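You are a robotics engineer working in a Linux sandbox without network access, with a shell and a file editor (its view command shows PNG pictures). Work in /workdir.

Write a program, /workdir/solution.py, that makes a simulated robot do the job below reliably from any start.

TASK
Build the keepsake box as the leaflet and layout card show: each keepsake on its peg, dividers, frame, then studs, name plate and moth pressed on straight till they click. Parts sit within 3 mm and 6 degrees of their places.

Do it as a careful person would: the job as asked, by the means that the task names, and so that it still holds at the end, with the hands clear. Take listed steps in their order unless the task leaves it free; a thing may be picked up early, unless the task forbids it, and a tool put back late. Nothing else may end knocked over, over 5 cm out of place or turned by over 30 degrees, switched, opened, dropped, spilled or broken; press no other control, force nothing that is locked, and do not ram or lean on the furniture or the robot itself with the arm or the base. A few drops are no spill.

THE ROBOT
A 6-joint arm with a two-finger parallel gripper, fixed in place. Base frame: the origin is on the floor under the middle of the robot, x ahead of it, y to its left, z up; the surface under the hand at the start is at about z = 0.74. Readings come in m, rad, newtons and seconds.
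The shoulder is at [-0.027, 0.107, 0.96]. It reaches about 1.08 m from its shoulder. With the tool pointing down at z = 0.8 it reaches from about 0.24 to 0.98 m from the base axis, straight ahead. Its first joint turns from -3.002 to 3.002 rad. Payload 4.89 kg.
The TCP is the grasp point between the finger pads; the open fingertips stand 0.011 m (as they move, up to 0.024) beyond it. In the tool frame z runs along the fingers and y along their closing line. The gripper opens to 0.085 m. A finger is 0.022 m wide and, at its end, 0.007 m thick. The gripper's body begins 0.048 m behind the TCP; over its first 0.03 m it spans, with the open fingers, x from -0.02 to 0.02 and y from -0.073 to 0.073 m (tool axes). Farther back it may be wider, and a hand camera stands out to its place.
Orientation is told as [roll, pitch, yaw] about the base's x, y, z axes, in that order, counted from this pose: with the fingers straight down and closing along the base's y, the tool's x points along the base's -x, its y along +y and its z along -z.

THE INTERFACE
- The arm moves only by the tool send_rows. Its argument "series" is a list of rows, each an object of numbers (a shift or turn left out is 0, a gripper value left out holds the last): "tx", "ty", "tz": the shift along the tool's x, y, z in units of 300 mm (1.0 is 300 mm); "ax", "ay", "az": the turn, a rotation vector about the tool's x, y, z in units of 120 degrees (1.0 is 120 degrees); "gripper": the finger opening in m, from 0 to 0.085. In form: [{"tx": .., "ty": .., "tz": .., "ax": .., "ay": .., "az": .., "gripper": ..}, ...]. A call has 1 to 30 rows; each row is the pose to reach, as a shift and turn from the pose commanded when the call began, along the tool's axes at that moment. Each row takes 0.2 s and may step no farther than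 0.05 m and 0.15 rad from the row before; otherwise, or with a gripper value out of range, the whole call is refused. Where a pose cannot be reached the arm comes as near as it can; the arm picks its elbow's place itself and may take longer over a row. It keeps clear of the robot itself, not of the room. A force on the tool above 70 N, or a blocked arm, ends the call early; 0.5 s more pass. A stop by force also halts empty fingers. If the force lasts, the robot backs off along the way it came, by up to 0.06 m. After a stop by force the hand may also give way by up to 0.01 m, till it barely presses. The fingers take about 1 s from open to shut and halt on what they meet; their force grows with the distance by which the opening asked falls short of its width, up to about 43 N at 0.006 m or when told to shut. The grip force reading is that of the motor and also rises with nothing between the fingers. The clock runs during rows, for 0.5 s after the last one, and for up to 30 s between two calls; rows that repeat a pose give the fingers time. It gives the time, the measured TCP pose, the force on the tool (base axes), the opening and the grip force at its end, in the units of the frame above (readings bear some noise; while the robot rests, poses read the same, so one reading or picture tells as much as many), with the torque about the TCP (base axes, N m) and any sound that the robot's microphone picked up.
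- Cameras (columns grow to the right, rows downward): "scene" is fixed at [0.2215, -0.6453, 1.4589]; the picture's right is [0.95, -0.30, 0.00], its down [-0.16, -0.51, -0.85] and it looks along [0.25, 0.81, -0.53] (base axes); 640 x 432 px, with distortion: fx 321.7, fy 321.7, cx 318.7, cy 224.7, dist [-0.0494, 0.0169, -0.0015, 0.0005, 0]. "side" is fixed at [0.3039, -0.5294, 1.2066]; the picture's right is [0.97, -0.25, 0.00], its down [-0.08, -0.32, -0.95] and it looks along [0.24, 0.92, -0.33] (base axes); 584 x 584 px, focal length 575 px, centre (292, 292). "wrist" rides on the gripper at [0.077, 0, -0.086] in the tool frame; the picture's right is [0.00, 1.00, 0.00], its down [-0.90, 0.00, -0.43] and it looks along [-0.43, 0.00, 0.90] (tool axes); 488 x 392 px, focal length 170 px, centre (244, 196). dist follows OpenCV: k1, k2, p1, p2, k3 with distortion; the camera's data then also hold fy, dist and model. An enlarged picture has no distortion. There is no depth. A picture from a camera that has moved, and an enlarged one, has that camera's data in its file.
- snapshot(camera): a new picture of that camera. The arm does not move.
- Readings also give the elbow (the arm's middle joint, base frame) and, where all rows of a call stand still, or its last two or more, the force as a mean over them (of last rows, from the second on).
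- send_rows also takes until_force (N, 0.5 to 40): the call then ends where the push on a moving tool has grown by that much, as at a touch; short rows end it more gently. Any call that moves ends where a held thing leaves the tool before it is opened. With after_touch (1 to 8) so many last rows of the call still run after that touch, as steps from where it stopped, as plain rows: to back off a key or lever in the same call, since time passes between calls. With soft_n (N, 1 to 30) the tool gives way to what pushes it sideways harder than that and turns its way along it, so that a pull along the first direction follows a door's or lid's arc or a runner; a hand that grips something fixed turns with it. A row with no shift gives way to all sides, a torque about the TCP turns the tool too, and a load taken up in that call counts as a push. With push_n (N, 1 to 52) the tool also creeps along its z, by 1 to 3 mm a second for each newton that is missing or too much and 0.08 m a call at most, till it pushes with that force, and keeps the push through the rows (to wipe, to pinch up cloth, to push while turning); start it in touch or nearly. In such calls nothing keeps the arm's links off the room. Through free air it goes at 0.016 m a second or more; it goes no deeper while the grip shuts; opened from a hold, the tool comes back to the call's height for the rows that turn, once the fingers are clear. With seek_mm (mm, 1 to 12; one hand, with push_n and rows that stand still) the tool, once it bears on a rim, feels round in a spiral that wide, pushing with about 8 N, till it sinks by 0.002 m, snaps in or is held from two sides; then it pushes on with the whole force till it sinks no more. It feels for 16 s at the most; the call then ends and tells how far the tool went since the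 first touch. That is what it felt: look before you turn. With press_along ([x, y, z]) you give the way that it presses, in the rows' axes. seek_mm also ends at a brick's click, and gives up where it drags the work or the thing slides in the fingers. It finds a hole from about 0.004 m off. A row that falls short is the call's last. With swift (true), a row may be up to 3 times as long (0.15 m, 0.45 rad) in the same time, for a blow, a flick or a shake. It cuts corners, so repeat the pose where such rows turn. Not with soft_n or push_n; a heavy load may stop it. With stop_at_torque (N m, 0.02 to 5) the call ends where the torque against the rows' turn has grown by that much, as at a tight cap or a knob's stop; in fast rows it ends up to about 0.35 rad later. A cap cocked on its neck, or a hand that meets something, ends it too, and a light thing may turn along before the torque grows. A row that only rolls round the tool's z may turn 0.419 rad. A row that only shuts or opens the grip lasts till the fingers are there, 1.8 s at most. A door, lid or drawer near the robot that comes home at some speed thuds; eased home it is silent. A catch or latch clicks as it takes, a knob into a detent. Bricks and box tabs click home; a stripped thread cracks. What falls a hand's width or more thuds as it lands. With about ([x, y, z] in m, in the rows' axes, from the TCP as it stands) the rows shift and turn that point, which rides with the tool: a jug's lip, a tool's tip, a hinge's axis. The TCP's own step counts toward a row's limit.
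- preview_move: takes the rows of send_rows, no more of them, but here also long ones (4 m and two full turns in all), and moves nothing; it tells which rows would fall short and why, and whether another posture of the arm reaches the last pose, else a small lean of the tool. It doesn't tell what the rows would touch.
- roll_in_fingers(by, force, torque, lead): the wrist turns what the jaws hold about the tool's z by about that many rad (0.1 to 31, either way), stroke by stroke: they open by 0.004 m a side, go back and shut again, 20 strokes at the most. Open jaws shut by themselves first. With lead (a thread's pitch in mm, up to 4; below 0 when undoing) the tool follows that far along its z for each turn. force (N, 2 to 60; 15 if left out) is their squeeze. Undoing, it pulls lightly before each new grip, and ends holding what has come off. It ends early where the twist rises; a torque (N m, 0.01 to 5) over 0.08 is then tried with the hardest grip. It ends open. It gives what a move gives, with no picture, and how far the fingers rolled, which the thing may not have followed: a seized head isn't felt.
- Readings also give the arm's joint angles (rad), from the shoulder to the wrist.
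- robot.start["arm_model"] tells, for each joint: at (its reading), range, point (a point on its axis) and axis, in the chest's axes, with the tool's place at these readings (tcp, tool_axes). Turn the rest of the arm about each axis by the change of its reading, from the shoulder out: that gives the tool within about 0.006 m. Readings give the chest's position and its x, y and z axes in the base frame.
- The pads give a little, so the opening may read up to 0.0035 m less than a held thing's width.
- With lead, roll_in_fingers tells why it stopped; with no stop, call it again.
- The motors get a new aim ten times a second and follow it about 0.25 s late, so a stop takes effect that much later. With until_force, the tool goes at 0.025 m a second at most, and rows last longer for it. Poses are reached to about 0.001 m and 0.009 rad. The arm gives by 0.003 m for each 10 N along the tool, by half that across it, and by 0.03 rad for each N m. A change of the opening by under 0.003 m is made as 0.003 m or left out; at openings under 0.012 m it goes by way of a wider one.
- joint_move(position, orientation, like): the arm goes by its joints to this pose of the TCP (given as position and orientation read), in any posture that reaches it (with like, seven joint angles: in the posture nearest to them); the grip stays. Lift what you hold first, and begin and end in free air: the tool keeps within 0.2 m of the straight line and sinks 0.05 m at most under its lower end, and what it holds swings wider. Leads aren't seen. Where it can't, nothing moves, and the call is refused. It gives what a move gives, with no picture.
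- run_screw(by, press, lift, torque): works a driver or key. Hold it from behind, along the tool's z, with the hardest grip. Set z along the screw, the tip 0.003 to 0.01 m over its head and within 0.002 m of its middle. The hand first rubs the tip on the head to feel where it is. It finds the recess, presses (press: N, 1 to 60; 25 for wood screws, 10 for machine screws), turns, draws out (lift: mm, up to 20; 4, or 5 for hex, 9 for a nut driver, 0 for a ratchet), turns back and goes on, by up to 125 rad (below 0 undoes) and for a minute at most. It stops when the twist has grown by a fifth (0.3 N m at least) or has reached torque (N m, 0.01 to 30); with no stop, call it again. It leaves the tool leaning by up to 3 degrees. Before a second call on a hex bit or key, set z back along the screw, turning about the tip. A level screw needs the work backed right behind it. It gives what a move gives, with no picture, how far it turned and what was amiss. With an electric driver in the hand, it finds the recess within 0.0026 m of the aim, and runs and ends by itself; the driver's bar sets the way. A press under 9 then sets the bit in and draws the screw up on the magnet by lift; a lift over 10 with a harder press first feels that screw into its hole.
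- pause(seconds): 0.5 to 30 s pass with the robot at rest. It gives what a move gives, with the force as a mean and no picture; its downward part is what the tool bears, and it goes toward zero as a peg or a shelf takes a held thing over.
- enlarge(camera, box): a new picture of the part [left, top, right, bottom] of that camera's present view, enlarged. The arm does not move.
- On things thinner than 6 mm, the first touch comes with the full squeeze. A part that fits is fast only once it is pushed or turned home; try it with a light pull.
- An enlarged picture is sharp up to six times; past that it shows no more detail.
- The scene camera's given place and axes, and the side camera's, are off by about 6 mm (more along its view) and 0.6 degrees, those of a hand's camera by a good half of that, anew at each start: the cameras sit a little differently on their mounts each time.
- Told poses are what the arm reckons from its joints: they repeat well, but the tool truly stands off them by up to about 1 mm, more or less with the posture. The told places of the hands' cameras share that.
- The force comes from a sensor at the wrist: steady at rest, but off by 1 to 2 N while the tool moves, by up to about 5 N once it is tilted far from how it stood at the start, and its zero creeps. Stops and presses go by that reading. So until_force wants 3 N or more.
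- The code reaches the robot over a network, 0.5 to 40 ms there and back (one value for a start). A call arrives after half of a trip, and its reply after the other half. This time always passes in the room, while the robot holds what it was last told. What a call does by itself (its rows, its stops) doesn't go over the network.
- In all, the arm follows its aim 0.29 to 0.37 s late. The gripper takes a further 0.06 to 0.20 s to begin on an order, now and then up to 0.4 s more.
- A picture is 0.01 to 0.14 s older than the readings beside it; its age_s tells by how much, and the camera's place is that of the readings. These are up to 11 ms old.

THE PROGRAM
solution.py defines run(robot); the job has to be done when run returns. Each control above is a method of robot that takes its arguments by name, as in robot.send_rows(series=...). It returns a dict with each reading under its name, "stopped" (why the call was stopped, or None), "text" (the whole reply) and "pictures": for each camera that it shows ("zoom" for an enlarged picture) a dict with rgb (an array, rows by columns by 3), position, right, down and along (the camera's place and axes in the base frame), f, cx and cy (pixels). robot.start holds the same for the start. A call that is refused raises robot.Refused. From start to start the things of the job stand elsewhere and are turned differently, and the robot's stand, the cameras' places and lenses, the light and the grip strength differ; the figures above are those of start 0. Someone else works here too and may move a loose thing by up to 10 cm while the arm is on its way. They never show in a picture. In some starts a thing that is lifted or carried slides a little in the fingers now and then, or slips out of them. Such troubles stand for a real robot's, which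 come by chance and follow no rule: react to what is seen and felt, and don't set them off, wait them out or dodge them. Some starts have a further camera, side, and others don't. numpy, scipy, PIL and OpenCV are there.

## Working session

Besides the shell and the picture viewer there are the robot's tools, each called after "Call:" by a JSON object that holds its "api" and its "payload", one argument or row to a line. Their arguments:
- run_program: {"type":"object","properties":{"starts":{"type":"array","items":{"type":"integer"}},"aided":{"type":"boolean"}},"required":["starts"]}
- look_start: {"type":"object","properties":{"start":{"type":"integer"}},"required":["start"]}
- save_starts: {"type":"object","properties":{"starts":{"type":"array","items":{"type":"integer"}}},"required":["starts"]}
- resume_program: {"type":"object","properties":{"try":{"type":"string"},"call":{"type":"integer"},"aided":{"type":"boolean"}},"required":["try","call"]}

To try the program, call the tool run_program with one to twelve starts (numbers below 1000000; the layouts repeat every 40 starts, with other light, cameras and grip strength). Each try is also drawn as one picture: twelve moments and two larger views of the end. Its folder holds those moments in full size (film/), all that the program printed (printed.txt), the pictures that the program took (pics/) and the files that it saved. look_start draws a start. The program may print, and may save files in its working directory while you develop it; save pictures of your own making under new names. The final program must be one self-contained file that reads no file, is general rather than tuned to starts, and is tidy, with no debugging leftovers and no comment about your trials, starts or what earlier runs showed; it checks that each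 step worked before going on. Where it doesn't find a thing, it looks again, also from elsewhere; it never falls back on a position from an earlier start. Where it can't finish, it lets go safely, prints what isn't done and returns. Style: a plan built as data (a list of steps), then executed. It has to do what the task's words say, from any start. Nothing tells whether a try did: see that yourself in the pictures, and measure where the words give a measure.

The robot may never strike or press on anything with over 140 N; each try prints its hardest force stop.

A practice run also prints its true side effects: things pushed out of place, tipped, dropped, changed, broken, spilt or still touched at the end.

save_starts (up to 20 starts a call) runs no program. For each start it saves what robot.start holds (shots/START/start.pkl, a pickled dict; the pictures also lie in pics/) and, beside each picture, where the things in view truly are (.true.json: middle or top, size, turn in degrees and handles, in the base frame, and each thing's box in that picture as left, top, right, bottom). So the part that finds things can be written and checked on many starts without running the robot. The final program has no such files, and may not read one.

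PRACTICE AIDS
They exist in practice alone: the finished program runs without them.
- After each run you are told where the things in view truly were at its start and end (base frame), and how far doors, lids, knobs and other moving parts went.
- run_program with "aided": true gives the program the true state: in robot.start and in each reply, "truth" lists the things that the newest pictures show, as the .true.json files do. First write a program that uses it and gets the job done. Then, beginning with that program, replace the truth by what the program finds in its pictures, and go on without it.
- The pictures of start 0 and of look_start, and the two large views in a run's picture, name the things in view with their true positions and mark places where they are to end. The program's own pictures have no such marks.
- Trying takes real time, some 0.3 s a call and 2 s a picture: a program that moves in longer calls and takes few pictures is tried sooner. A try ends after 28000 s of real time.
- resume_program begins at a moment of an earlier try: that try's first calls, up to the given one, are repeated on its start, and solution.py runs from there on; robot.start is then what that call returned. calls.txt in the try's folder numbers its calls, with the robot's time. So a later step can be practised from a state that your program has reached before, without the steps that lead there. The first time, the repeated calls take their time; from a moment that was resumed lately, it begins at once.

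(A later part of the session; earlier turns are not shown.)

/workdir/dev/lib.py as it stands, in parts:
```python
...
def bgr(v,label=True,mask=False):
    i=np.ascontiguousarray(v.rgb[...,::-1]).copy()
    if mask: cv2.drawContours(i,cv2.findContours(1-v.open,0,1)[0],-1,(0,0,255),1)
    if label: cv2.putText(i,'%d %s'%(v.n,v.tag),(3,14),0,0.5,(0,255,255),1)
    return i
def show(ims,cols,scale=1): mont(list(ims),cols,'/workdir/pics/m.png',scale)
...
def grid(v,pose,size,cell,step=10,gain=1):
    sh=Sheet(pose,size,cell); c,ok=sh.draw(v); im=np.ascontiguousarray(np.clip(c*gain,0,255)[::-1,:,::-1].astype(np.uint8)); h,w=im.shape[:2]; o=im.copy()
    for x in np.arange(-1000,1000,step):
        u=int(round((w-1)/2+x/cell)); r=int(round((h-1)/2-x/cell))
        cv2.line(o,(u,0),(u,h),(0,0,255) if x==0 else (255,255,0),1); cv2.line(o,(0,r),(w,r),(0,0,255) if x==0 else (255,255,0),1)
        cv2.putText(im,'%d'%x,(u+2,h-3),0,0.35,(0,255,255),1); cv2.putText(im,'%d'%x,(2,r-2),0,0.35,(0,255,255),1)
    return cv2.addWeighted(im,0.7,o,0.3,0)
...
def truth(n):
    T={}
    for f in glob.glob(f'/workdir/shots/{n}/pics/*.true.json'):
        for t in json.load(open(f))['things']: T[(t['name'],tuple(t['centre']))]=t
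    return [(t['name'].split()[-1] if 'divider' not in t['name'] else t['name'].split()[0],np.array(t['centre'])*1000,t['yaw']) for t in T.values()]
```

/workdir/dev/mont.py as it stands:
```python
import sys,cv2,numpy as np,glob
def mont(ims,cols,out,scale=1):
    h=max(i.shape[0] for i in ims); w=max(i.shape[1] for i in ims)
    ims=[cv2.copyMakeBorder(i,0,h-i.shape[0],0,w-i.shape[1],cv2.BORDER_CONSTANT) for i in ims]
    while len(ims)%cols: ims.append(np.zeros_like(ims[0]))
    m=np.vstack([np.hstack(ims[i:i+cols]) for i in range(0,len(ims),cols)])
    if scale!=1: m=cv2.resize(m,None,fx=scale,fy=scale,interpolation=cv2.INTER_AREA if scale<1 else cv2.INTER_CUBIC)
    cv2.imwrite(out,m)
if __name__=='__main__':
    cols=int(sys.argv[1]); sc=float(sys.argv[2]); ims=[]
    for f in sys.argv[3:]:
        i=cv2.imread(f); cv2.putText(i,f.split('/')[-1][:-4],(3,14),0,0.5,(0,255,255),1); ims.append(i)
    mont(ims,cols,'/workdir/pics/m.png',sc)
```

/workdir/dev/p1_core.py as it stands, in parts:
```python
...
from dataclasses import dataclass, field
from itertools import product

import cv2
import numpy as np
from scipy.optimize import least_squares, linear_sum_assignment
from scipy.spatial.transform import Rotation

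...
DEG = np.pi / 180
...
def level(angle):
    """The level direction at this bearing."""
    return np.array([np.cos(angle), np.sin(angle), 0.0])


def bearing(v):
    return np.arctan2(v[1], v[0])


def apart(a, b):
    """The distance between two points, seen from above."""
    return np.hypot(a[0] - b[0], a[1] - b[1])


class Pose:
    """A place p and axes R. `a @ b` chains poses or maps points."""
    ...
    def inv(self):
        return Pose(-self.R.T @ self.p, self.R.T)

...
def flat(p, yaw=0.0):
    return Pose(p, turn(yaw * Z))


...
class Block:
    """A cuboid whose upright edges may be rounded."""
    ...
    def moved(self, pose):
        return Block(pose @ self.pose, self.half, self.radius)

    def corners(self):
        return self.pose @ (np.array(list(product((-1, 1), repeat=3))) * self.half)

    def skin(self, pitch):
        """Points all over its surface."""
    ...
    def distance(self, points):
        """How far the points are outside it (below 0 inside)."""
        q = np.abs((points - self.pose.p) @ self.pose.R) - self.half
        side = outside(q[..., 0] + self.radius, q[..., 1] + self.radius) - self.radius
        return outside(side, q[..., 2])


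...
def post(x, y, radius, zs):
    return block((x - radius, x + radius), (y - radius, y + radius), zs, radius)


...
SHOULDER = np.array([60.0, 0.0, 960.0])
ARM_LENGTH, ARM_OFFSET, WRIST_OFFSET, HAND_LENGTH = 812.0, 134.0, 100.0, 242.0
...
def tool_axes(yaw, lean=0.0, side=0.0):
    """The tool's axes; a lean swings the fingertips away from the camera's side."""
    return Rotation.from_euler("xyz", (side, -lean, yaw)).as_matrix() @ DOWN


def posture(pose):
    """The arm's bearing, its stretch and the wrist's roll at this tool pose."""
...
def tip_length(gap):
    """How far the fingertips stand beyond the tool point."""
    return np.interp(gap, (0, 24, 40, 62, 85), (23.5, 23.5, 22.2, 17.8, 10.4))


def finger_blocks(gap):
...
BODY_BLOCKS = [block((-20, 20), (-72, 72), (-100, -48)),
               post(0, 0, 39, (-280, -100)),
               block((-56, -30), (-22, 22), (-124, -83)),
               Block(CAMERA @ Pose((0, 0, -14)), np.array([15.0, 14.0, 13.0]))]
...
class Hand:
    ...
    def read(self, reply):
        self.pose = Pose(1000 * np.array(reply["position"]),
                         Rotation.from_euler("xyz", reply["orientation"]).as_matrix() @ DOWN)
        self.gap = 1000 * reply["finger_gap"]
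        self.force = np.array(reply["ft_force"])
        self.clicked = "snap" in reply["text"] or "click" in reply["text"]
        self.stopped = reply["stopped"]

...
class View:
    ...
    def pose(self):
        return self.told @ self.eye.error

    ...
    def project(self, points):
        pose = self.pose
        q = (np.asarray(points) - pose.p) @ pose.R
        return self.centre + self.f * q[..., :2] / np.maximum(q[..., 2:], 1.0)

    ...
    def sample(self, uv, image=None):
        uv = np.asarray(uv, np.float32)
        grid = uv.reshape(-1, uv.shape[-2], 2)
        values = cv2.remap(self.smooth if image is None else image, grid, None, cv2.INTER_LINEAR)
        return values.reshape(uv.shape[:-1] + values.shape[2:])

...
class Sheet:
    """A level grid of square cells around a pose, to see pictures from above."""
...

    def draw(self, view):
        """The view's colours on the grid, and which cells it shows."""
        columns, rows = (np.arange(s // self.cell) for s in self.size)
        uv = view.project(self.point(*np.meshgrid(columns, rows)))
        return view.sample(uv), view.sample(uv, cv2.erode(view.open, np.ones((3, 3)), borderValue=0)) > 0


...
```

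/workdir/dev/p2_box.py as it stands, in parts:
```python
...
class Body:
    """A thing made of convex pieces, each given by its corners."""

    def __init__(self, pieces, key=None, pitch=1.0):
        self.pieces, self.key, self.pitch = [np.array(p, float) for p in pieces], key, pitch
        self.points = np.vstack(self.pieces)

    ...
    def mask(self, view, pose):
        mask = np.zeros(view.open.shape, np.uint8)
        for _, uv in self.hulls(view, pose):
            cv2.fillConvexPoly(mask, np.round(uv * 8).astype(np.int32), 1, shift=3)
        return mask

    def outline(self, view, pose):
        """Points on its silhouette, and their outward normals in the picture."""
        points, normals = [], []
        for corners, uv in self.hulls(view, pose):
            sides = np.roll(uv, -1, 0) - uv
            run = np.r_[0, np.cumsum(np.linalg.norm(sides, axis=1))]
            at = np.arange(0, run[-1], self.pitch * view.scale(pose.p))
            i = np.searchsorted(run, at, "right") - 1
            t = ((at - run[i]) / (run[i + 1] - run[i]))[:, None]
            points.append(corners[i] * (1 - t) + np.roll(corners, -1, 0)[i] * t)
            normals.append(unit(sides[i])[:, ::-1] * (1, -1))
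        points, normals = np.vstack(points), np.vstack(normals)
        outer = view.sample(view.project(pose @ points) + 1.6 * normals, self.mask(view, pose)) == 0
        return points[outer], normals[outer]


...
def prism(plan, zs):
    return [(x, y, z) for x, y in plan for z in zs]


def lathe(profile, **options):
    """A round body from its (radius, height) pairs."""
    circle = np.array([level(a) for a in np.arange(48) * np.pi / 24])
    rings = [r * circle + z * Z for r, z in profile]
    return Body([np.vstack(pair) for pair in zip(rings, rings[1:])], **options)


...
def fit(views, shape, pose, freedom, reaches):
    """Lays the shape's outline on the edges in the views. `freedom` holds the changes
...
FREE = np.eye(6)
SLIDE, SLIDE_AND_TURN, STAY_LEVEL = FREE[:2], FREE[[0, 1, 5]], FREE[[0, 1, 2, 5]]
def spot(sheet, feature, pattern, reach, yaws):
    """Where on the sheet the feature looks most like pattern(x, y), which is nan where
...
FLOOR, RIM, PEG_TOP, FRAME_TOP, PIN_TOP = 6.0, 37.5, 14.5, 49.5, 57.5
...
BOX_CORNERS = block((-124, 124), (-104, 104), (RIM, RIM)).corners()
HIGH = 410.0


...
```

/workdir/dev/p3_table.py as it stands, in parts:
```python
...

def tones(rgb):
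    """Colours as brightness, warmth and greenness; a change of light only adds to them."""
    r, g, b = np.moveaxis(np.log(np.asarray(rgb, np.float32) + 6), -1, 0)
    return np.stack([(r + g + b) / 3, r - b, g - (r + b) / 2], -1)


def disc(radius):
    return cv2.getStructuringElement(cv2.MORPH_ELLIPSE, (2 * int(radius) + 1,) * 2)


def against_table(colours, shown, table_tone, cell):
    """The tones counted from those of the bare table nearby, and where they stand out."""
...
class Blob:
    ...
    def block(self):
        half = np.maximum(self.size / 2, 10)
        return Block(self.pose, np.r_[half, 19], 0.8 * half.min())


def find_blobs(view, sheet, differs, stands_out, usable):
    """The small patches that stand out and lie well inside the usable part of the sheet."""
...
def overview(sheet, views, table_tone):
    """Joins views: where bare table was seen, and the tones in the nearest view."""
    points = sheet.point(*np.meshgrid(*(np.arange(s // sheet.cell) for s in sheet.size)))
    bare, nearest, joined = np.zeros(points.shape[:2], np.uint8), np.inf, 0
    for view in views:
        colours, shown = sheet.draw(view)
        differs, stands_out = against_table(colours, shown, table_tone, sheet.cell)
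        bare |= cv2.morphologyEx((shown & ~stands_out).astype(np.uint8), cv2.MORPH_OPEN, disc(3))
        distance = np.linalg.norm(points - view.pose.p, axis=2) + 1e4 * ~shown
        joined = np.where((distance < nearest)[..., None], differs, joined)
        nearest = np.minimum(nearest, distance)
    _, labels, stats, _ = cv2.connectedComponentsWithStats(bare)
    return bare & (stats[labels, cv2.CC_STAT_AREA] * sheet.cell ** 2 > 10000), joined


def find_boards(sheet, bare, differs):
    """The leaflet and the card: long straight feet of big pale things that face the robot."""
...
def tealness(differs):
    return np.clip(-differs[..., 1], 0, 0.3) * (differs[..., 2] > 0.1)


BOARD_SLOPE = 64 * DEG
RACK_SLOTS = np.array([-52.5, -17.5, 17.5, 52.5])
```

```bash
cd /workdir; python3 - <<'E'
s=open('dev/p3_table.py').read()
s=s.replace('''

BOARD_SLOPE = 64 * DEG
RACK_SLOTS = np.array([-52.5, -17.5, 17.5, 52.5])
''','\n\n')
s=s.replace('''def tones(rgb):''','''BOARD_SLOPE = 64 * DEG
RACK_SLOTS = np.array([-52.5, -17.5, 17.5, 52.5])


def tones(rgb):''')
open('dev/p3_table.py','w').write(s)
s=open('dev/p2_box.py').read()
s=s.replace('''    def __init__(self, pieces, key=None, pitch=1.0):
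        self.pieces, self.key, self.pitch = [np.array(p, float) for p in pieces], key, pitch
''','''    def __init__(self, pieces, key=None, pitch=1.0, above=-1.0):
        self.pieces, self.key, self.pitch, self.above = [np.array(p, float) for p in pieces], key, pitch, above
''').replace('''        return points[outer], normals[outer]
''','''        outer &= points[:, 2] > self.above
        return points[outer], normals[outer]
''').replace('''HIGH = 410.0
''','''PINS = list(product((-100, 0, 100), (-80, 80)))
PEGS = list(product((-64, 0, 64), (-51, 0, 51)))
BOX_WALLS = ([block((-111, 111), (s * 75, s * 91), (0, RIM)) for s in (-1, 1)] +
             [block((s * 95, s * 111), (-91, 91), (0, RIM)) for s in (-1, 1)])
BOX_BLOCKS = (BOX_WALLS + [block((-111, 111), (-91, 91), (0, FLOOR))] +
              [block((-61, 61), (s * 91, s * 105), (0, 9)) for s in (-1, 1)] +
              [block((s * 111, s * 125), (-41, 41), (0, 9)) for s in (-1, 1)] +
              [post(x, y, 2.5, (RIM, PIN_TOP)) for x, y in PINS] +
              [post(x, y, 2.5, (FLOOR, PEG_TOP)) for x, y in PEGS])
PEG = lathe([(2.5, -8.5), (2.5, -1.5), (1.5, 0)], key=(0, 0, -1), pitch=0.4, above=-7)
PIN = lathe([(2.5, -8.5), (2.5, -1.5), (1.5, 0)], key=(1, 0, -1), pitch=0.4, above=-6)
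HIGH = 410.0
''')
open('dev/p2_box.py','w').write(s)
E
cat > dev/p4_kinds.py <<'E'
# ---------------------------------------------------------------- the parts

@dataclass
class Grip:
    """A way to hold a part: the tool's pose in the part's axes."""
    pose: Pose
    width: float
    play: float = 12.0
    cost: float = 0.0
    exact: bool = True
    rock: float = 0.0


def pinch(point, yaw, lean, width, inset=11.0, **options):
    """A grip in which the fingertips' edge passes through the point, `inset` from its lower end."""
    axes = tool_axes(yaw, lean)
    return Grip(Pose(point - axes @ (np.copysign(11 - inset, lean), 0, tip_length(width)), axes), width, **options)


def low_pinches(height, yaws, width, shifts=(0,), cost=0.0, exact=True):
    """Grips of a low thing, upright ones and leaning ones for reaching far."""
    for yaw, lean, shift, play in product(yaws, (0, 15, 25, 35, 45, -15, -30, -45), shifts, (12, 6)):
        inset = min(11, 2 / max(abs(np.sin(lean * DEG)), 0.01))
        point = shift * level(yaw) + (height + inset * abs(np.sin(lean * DEG))) * Z
        yield pinch(point, yaw, lean * DEG, width, inset, play=play, exact=exact and lean == 0 and shift == 0,
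                    cost=cost + abs(lean) / 8 + abs(shift) / 2 + (12 - play) / 2)


@dataclass(eq=False)
class Kind:
    """A sort of part. Its origin is the middle of its underside."""
    name: str
    shape: Body
    blocks: list
    grips: list
    turns: int
    looks: tuple = ()

    @property
    def middle(self):
        return self.shape.points[:, 2].max() / 2 * Z

    def unlikeness(self, blob):
        seen = np.r_[blob.tone, np.sqrt(blob.area)]
        return min(np.linalg.norm((seen - look) / (0.16, 0.07, 0.04, 3.0)) for look in self.looks)

    def poses_like(self, pose):
        return [pose @ flat((0, 0, 0), 2 * np.pi * k / self.turns) for k in range(self.turns)]


@dataclass(eq=False)
class Part:
    kind: Kind
    pose: Pose

    def blocks(self):
        return [b.moved(self.pose) for b in self.kind.blocks]


ROUND = 24


def round_kind(name, profile, width, looks, tips=1.5):
    blocks = [post(0, 0, max(r, s), (low, high)) for (r, low), (s, high) in zip(profile, profile[1:]) if high > low]
    yaws = np.arange(ROUND) * 2 * np.pi / ROUND
    return Kind(name, lathe(profile), blocks, list(low_pinches(tips, yaws, width, (0, -6, 6))), ROUND, looks)


def divider_kind(name, length):
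    grips = []
    for yaw, lean, shift, rock, depth in product((0, np.pi), (0, -20, 20, -35, 35), (0, -32, 32, -50, 50, -66, 66),
                                                 (0, -4, 4), (12, 9)):
        point = (shift, 0, 31 - depth + 3 * abs(np.sin(lean * DEG)))
        grips.append(pinch(np.array(point), yaw, lean * DEG, 3, play=9, rock=rock * DEG,
                           cost=abs(lean) / 6 + abs(shift) / 12 + abs(rock) + (12 - depth)))
    slab = block((-length / 2, length / 2), (-1.5, 1.5), (0, 31))
    return Kind(name, Body([slab.corners()], key=(1, 0, -1)), [slab], grips, 2)


def frame_kind():
    rails = ([block((-111, 111), (s * 69, s * 91), (0, 12)) for s in (-1, 1)] +
             [block((s * 89, s * 111), (-91, 91), (0, 12)) for s in (-1, 1)])
    grips = []
    for side, flip, shift, lean in product(range(4), (0, np.pi), (0, -30, 30), (0, -20, 20)):
        point = flat((0, 0, 0), side * np.pi / 2) @ (shift, 100 if side % 2 else 80, 1.5 + 11 * abs(np.sin(lean * DEG)))
        grips.append(pinch(point, side * np.pi / 2 + flip, lean * DEG, 22, play=14, exact=lean == 0,
                           cost=3 * (side % 2) + abs(shift) / 8 + abs(lean) / 8))
    return Kind("frame", Body([r.corners() for r in rails], key=(-1, 1, 0), pitch=3), rails, grips, 2)


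def plate_kind():
    plan = [np.array((sx * 27, sy * 4.7)) + 4.5 * level(a)[:2] * (sx, sy)
            for sx, sy, a in product((-1, 1), (-1, 1), np.linspace(0, np.pi / 2, 5))]
    grips = [*low_pinches(1.5, (0, np.pi), 18.6, (0, -12, 12, -24, 24)),
             *low_pinches(1.5, (-np.pi / 2, np.pi / 2), 63, cost=2, exact=False)]
    return Kind("name plate", Body([prism(plan, (0, 9))], key=(1, 0, -1)), [block((-32, 32), (-9.5, 9.5), (0, 9))],
                grips, 1, [(0.2, 0.55, -0.04, 37)])


def moth_kind():
    fore = [(1, 0), (2.5, 7), (6, 11.1), (11, 14.1), (17.3, 15.7), (19.8, 13), (20, 8.1), (17.5, 3.4), (14, -0.4)]
    hind = [(1, -1), (14, -0.4), (16.3, -4.4), (16.3, -8.4), (13, -12.1), (9, -13.4), (4.5, -10.9), (1.5, -6.9)]
    wings = [prism(np.array(wing) * (s, 1), (10, 11.5)) for wing in (fore, hind) for s in (-1, 1)]
    trunk = prism([(0, -10.4), (-1.8, 0), (1.8, 0), (-1.8, 10.5), (1.8, 10.5), (0, 11.3)], (10, 13))
    hub = lathe([(6.5, 0), (6.5, 9)]).points
    grips = [*low_pinches(1.5, (0, np.pi), 29.6),
             *low_pinches(1.5, (-np.pi / 2, np.pi / 2), 40.5, (-6, 6), cost=2, exact=False)]
    for grip in grips:
        grip.pose += 1.2 * Y
    return Kind("moth", Body(wings + [trunk, hub], key=(1, 0, -1)),
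                [block((-20, 20), (-13.5, 16), (8, 13), 4), post(0, 0, 6.5, (0, 8))], grips, 1, [(-0.25, 0.79, 0.14, 31)])


REEL = round_kind("reel", [(12, 0), (12, 28)], 24, [(0.2, 0.58, -0.03, 28)])
THIMBLE = round_kind("thimble", [(10, 0), (10, 3), (9.2, 3.6), (8.3, 17), (7, 20.5), (4, 22.5), (0, 23)], 18.2,
                     [(0.35, 0.14, -0.01, 13), (0, 0.1, 0, 20)], tips=4)
BEAD = round_kind("bead", [(7, 0), (9.5, 2.5), (11.3, 6), (12, 10), (11.3, 14), (9.5, 17.5), (7, 20)], 23.8,
                  [(-0.08, -0.6, -0.1, 23)])
PAWN = round_kind("pawn", [(11, 0), (11, 8), (7, 12), (4.8, 17), (7, 18.5), (3.5, 20.5), (6, 23.5), (6, 26), (2.5, 29)],
                  22, [(-0.75, 0.09, -0.02, 19)])
FLOWER = round_kind("flower", [(8, 0), (11.3, 6), (12, 14), (8, 18), (8, 20), (4, 23)], 23.5, [(0.25, 0.33, -0.25, 24.5)])
BELL = round_kind("bell", [(12, 0), (11.5, 2), (8.8, 7), (8.3, 15), (6.5, 19.5), (2.5, 21.5), (2.5, 24.5), (4, 26), (2, 28)],
                  17.7, [(-0.33, 0.7, 0.14, 21.5)], tips=6.5)
ACORN = round_kind("acorn", [(8, 0), (10.7, 3), (11, 8), (9.6, 9), (9.5, 15), (7, 22), (2, 26), (0, 27)], 21.8,
                   [(-0.32, 0.68, -0.04, 22)])
PULL = round_kind("pull", [(8.5, 0), (8.5, 3), (6.5, 8), (7, 12), (12, 15), (12, 21), (8, 23.5), (0, 25)], 23.5,
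                  [(0.7, 0.13, -0.01, 23)])
BOBBIN = round_kind("bobbin", [(10, 0), (10, 21)], 20, [(0.15, 0.45, 0.09, 23)])
STUD = round_kind("stud", [(8, 0), (8, 8), (4, 10), (0, 11)], 16.1, [(0.42, 0.13, -0.01, 13.5)])
LONG, SHORT = divider_kind("long divider", 199), divider_kind("short divider", 159)
FRAME, PLATE, MOTH = frame_kind(), plate_kind(), moth_kind()
SMALL_KINDS = (REEL, THIMBLE, BEAD, PAWN, FLOWER, BELL, ACORN, PULL, BOBBIN, STUD, PLATE, MOTH)


def lettering_score(view, pose):
    """How well the name plate's lettering reads if the plate lies at this pose."""
    colours, _ = Sheet(pose @ Pose(9 * Z), (55, 9), 0.25).draw(view)
    letters = []
    for letter in "KEEPSAKES":
        canvas = np.zeros((80, 80), np.float32)
        cv2.putText(canvas, letter, (10, 65), cv2.FONT_HERSHEY_SIMPLEX, 2, 1.0, 11)
        x, y, w, h = cv2.boundingRect(canvas.astype(np.uint8))
        letters.append(cv2.resize(canvas[y:y + h, x - 2:x + w + 2], (22 if letter == "E" else 26, 36)))
    wanted = cv2.resize(np.hstack(letters), colours.shape[1::-1])[::-1]
    return np.corrcoef(wanted.ravel(), colours[..., 2].ravel())[0, 1]


E
cat > dev/p5_bench.py <<'E'
# ---------------------------------------------------------------- what stands on the table

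def clearance(points, blocks, enough=20.0):
    """The least distance from the points to the blocks, up to `enough`."""
    low, high = points.min(0), points.max(0)
    for b in blocks:
        extent = np.abs(b.pose.R) @ b.half + max(enough, 0)
        if (b.pose.p - extent < high).all() and (b.pose.p + extent > low).all():
            enough = min(enough, b.distance(points).min())
    return enough


BODY_POINTS = np.vstack([b.skin(12) for b in BODY_BLOCKS])


@lru_cache(maxsize=None)
def hand_points(gap):
    return np.vstack([b.skin(3.5 if b.pose.p[2] > -15 else 6) for b in finger_blocks(gap)] + [BODY_POINTS])


def within_reach(pose):
    """The pose, drawn toward the robot as far as it has to be."""
    while posture(pose)[1] > ARM_LENGTH:
        pose += -2 * level(bearing(pose.p - SHOULDER))
    return pose


class Bench:
    """The box, what is built into it so far, and all else that was seen on the table."""

    def __init__(self, box, table_tone):
        self.box, self.table_tone = box, table_tone
        self.z = box.p[2]
        self.sheet = Sheet(box @ Pose((0, 120, 0)), (1400, 800), 2.0)
        self.bare = self.rack = None
        self.boards, self.built, self.loose, self.blobs = [], [], [], []

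    def fixed_blocks(self):
        blocks = self.boards + [b.moved(self.box) for b in BOX_BLOCKS]
        if self.rack:
            blocks.append(block((-23, 23), (-68, 68), (0, 17)).moved(self.rack))
        return blocks

    def blocks(self, without=None):
        parts = [part for part in self.built + self.loose if part is not without]
        return self.fixed_blocks() + [b for part in parts for b in part.blocks()] + [b.block() for b in self.blobs]

    def map_out(self, views):
        """Finds the table, the leaflet, the card, the rack and the frame in wide views."""
        self.bare, differs = overview(self.sheet, views, self.table_tone)
        self.boards = find_boards(self.sheet, self.bare, differs)
        yaws = np.arange(0, 180, 3) * DEG
        if self.rack is None:
            rack, score = spot(self.sheet, np.clip(differs[..., 1], 0, 0.6), rack_pattern, 120, yaws)
            self.rack = rack if score > 0.55 else None
        if not any(part.kind is FRAME for part in self.built):
            frame, score = spot(self.sheet, tealness(differs), frame_pattern, 165, yaws)
            self.loose = [part for part in self.loose if part.kind is not FRAME] + [Part(FRAME, frame)] * (score > 0.6)

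    def scan(self, view, middle, size):
        """Renews the list of small things in the part of the table that the view shows."""
        sheet = Sheet(flat((*middle[:2], self.z + 10), self.box.yaw), size, 1.0)
        colours, shown = sheet.draw(view)
        differs, stands_out = against_table(colours, shown, self.table_tone, sheet.cell)
        known = self.fixed_blocks() + [b for part in self.loose for b in part.blocks()]
        if self.rack and not any(part.kind in (LONG, SHORT) for part in self.built + self.loose):
            known.append(block((-102, 102), (-58, 58), (0, 37)).moved(self.rack))
        known += [b for part in self.built for b in part.blocks()]
        hidden = Body([Block(b.pose, b.half + 2.5).corners() for b in known]).mask(view, Pose())
        hidden = view.sample(view.project(sheet.points()), hidden) > 0
        found = [b for b in find_blobs(view, sheet, differs, stands_out & ~hidden, shown) if self.on_table(b.pose.p)]
        in_view = cv2.erode((shown & ~hidden).astype(np.uint8), disc(16), borderValue=0)
        for old in self.blobs[:]:
            twin = min(found, key=lambda new: apart(new.pose.p, old.pose.p), default=None)
            if twin and apart(twin.pose.p, old.pose.p) < 14:
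                twin.is_not = old.is_not
                self.blobs.remove(old)
            elif sheet.value(in_view, old.pose.p):
                self.blobs.remove(old)
        self.blobs += found

    def on_table(self, point):
        """Whether bare table was seen on both sides of the point, one way or the other."""
        sides = [[any(self.sheet.value(self.bare, point + s * d * way) for d in range(12, 60, 4)) for s in (-1, 1)]
                 for way in self.box.R.T[:2]]
        return np.sum(sides) >= 2

    def free_spots(self, near, radius):
        """Places with bare table all round, the nearest first."""
        room = cv2.distanceTransform(self.bare, cv2.DIST_L2, 3)[::10, ::10] * self.sheet.cell
        blocks = self.blocks()
        spots = [p for p in self.sheet.points()[::10, ::10][room > radius]
                 if 480 < apart(p, SHOULDER) < 860 and clearance(p[None] + 5 * Z, blocks, radius) >= radius]
        return sorted(spots, key=lambda p: apart(p, near))


E
python3 - <<'E'
s=open('/workdir/dev/p1_core.py').read()
s=s.replace("from itertools import product\n","from functools import lru_cache\nfrom itertools import product\n").replace("from scipy.optimize import least_squares, linear_sum_assignment\n","")
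s=s.replace('''    def draw(self, view):
        """The view's colours on the grid, and which cells it shows."""
        columns, rows = (np.arange(s // self.cell) for s in self.size)
        uv = view.project(self.point(*np.meshgrid(columns, rows)))
''','''    def points(self):
        return self.point(*np.meshgrid(*(np.arange(s // self.cell) for s in self.size)))

    def value(self, image, point):
        """What an image on this grid holds at the point; 0 beyond the grid."""
        column, row = ((self.pose.inv() @ point)[:2] + np.array(self.size) / 2) // self.cell
        return image[int(row), int(column)] if 0 <= row < image.shape[0] and 0 <= column < image.shape[1] else 0

    def draw(self, view):
        """The view's colours on the grid, and which cells it shows."""
        uv = view.project(self.points())
''')
open('/workdir/dev/p1_core.py','w').write(s)
s=open('/workdir/dev/p3_table.py').read()
s=s.replace("points = sheet.point(*np.meshgrid(*(np.arange(s // sheet.cell) for s in sheet.size)))","points = sheet.points()")
open('/workdir/dev/p3_table.py','w').write(s)
E
python3 - <<'E'
import time; t=time.time()
exec(open('/workdir/dev/lib.py').read()); print('load',time.time()-t, len(hand_points(36)),len(BODY_POINTS))
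box=flat((547.51,477.75,739.8),-44.97*DEG)
ims=[]
K={k.name:k for k in SMALL_KINDS}
T={n:p for n,p,_ in truth(0)}
for v in old('004',range(17,26)):
    n=v.tag.split()[-2]; p,s=fit([v],K[n].shape,Pose((*T[n][:2],740)),SLIDE,(4,2,1)); print(n,'top',(p.p-T[n])[:2],round(s,2),end=' | ')
    w=old('005',[2*(v.n-17)])[0]; q,s=fit([w],K[n].shape,Pose((*w.tool.p[:2],740)),SLIDE,(3,1.5,1)); print('held',(w.tool.inv()@q).p,round(s,2),end=' | ')
    x=old('005',[2*(v.n-17)+1])[0]; q2,s=fit([x],K[n].shape,x.tool@w.tool.inv()@q,FREE[2:3],(3,1.5,1)); print('over',(x.tool.inv()@q2).p,round(s,2))
    for a,b in ((w,q),(x,q2)):
        im=draw(bgr(a,mask=True),a,K[n].shape,b); c=a.project(b.p+12*Z).astype(int); ims.append(cv2.resize(im[max(c[1]-90,0):c[1]+90,c[0]-90:c[0]+90],(300,300)))
show(ims,6)
for v in old('004',[29])+old('009',[6,7]):
    w=old('009',[7])[0]; c=flat((*w.tool.p[:2],740),w.tool.yaw+np.pi); p,s=fit([v],PLATE.shape,c,SLIDE_AND_TURN,(4,2,1)); print('plate',(c.inv()@p).p,s,lettering_score(v,p),lettering_score(v,p@flat((0,0,0),np.pi)))
for v in old('004',[28])+old('009',[12,13]):
    w=old('009',[13])[0]; c=flat((*w.tool.p[:2],740),w.tool.yaw); p,s=fit([v],MOTH.shape,c,SLIDE_AND_TURN,(4,2,1)); print('moth',(c.inv()@p).p,s,fit([v],MOTH.shape,c@flat((0,0,0),np.pi),SLIDE_AND_TURN,(4,2,1))[1])
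E
```

```text
load 0.5341689586639404 2992 916
reel top [0.4  0.47] 1.0 | held [ 0.5  -0.27 26.  ] 0.96 | over [ 0.5  -0.27 26.03] 0.98
thimble top [-0.07  0.15] 0.65 | held [ 0.64 -0.25 25.6 ] 0.84 | over [ 0.64 -0.25 25.65] 0.92
bead top [-0.32  0.65] 0.92 | held [ 1.36 -0.11 25.6 ] 0.79 | over [ 1.36 -0.12 24.77] 0.62
pawn top [0.32 0.73] 1.0 | held [-0.55  1.78 31.19] 0.27 | over [-0.55  1.78 31.19] 0.0
flower top [0.31 0.81] 0.34 | held [ 0.17 -0.17 25.4 ] 0.67 | over [ 0.17 -0.17 24.82] 0.76
bell top [0.05 0.26] 0.98 | held [ 0.93 -0.29 28.1 ] 0.79 | over [ 0.93 -0.29 28.14] 0.83
acorn top [0.22 0.36] 0.82 | held [ 0.45 -0.27 24.9 ] 0.78 | over [ 0.45 -0.27 25.4 ] 0.88
pull top [0.64 0.71] 1.0 | held [ 0.87 -0.1  25.3 ] 0.95 | over [ 0.87 -0.1  25.34] 0.83
bobbin top [-0.06  0.65] 1.0 | held [ 0.02 -0.08 25.6 ] 1.0 | over [ 0.02 -0.08 25.26] 0.87
plate [-0.39 -0.05  0.  ] 0.8313953488372093 0.5760692384371997 0.2212291313838897
plate [ 0.24 -0.28  0.  ] 0.7006369426751592 0.6250373693876938 0.22203624448843012
plate [-1.18 -0.3   0.  ] 0.7880794701986755 -0.05126415150896727 0.20313739388780067
moth [-0.03  0.71  0.  ] 0.6954022988505747 0.18787878787878787
moth [0.08 0.37 0.  ] 0.7066666666666667 0.28
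moth [0.   0.84 0.  ] 0.6690140845070423 0.1875
```

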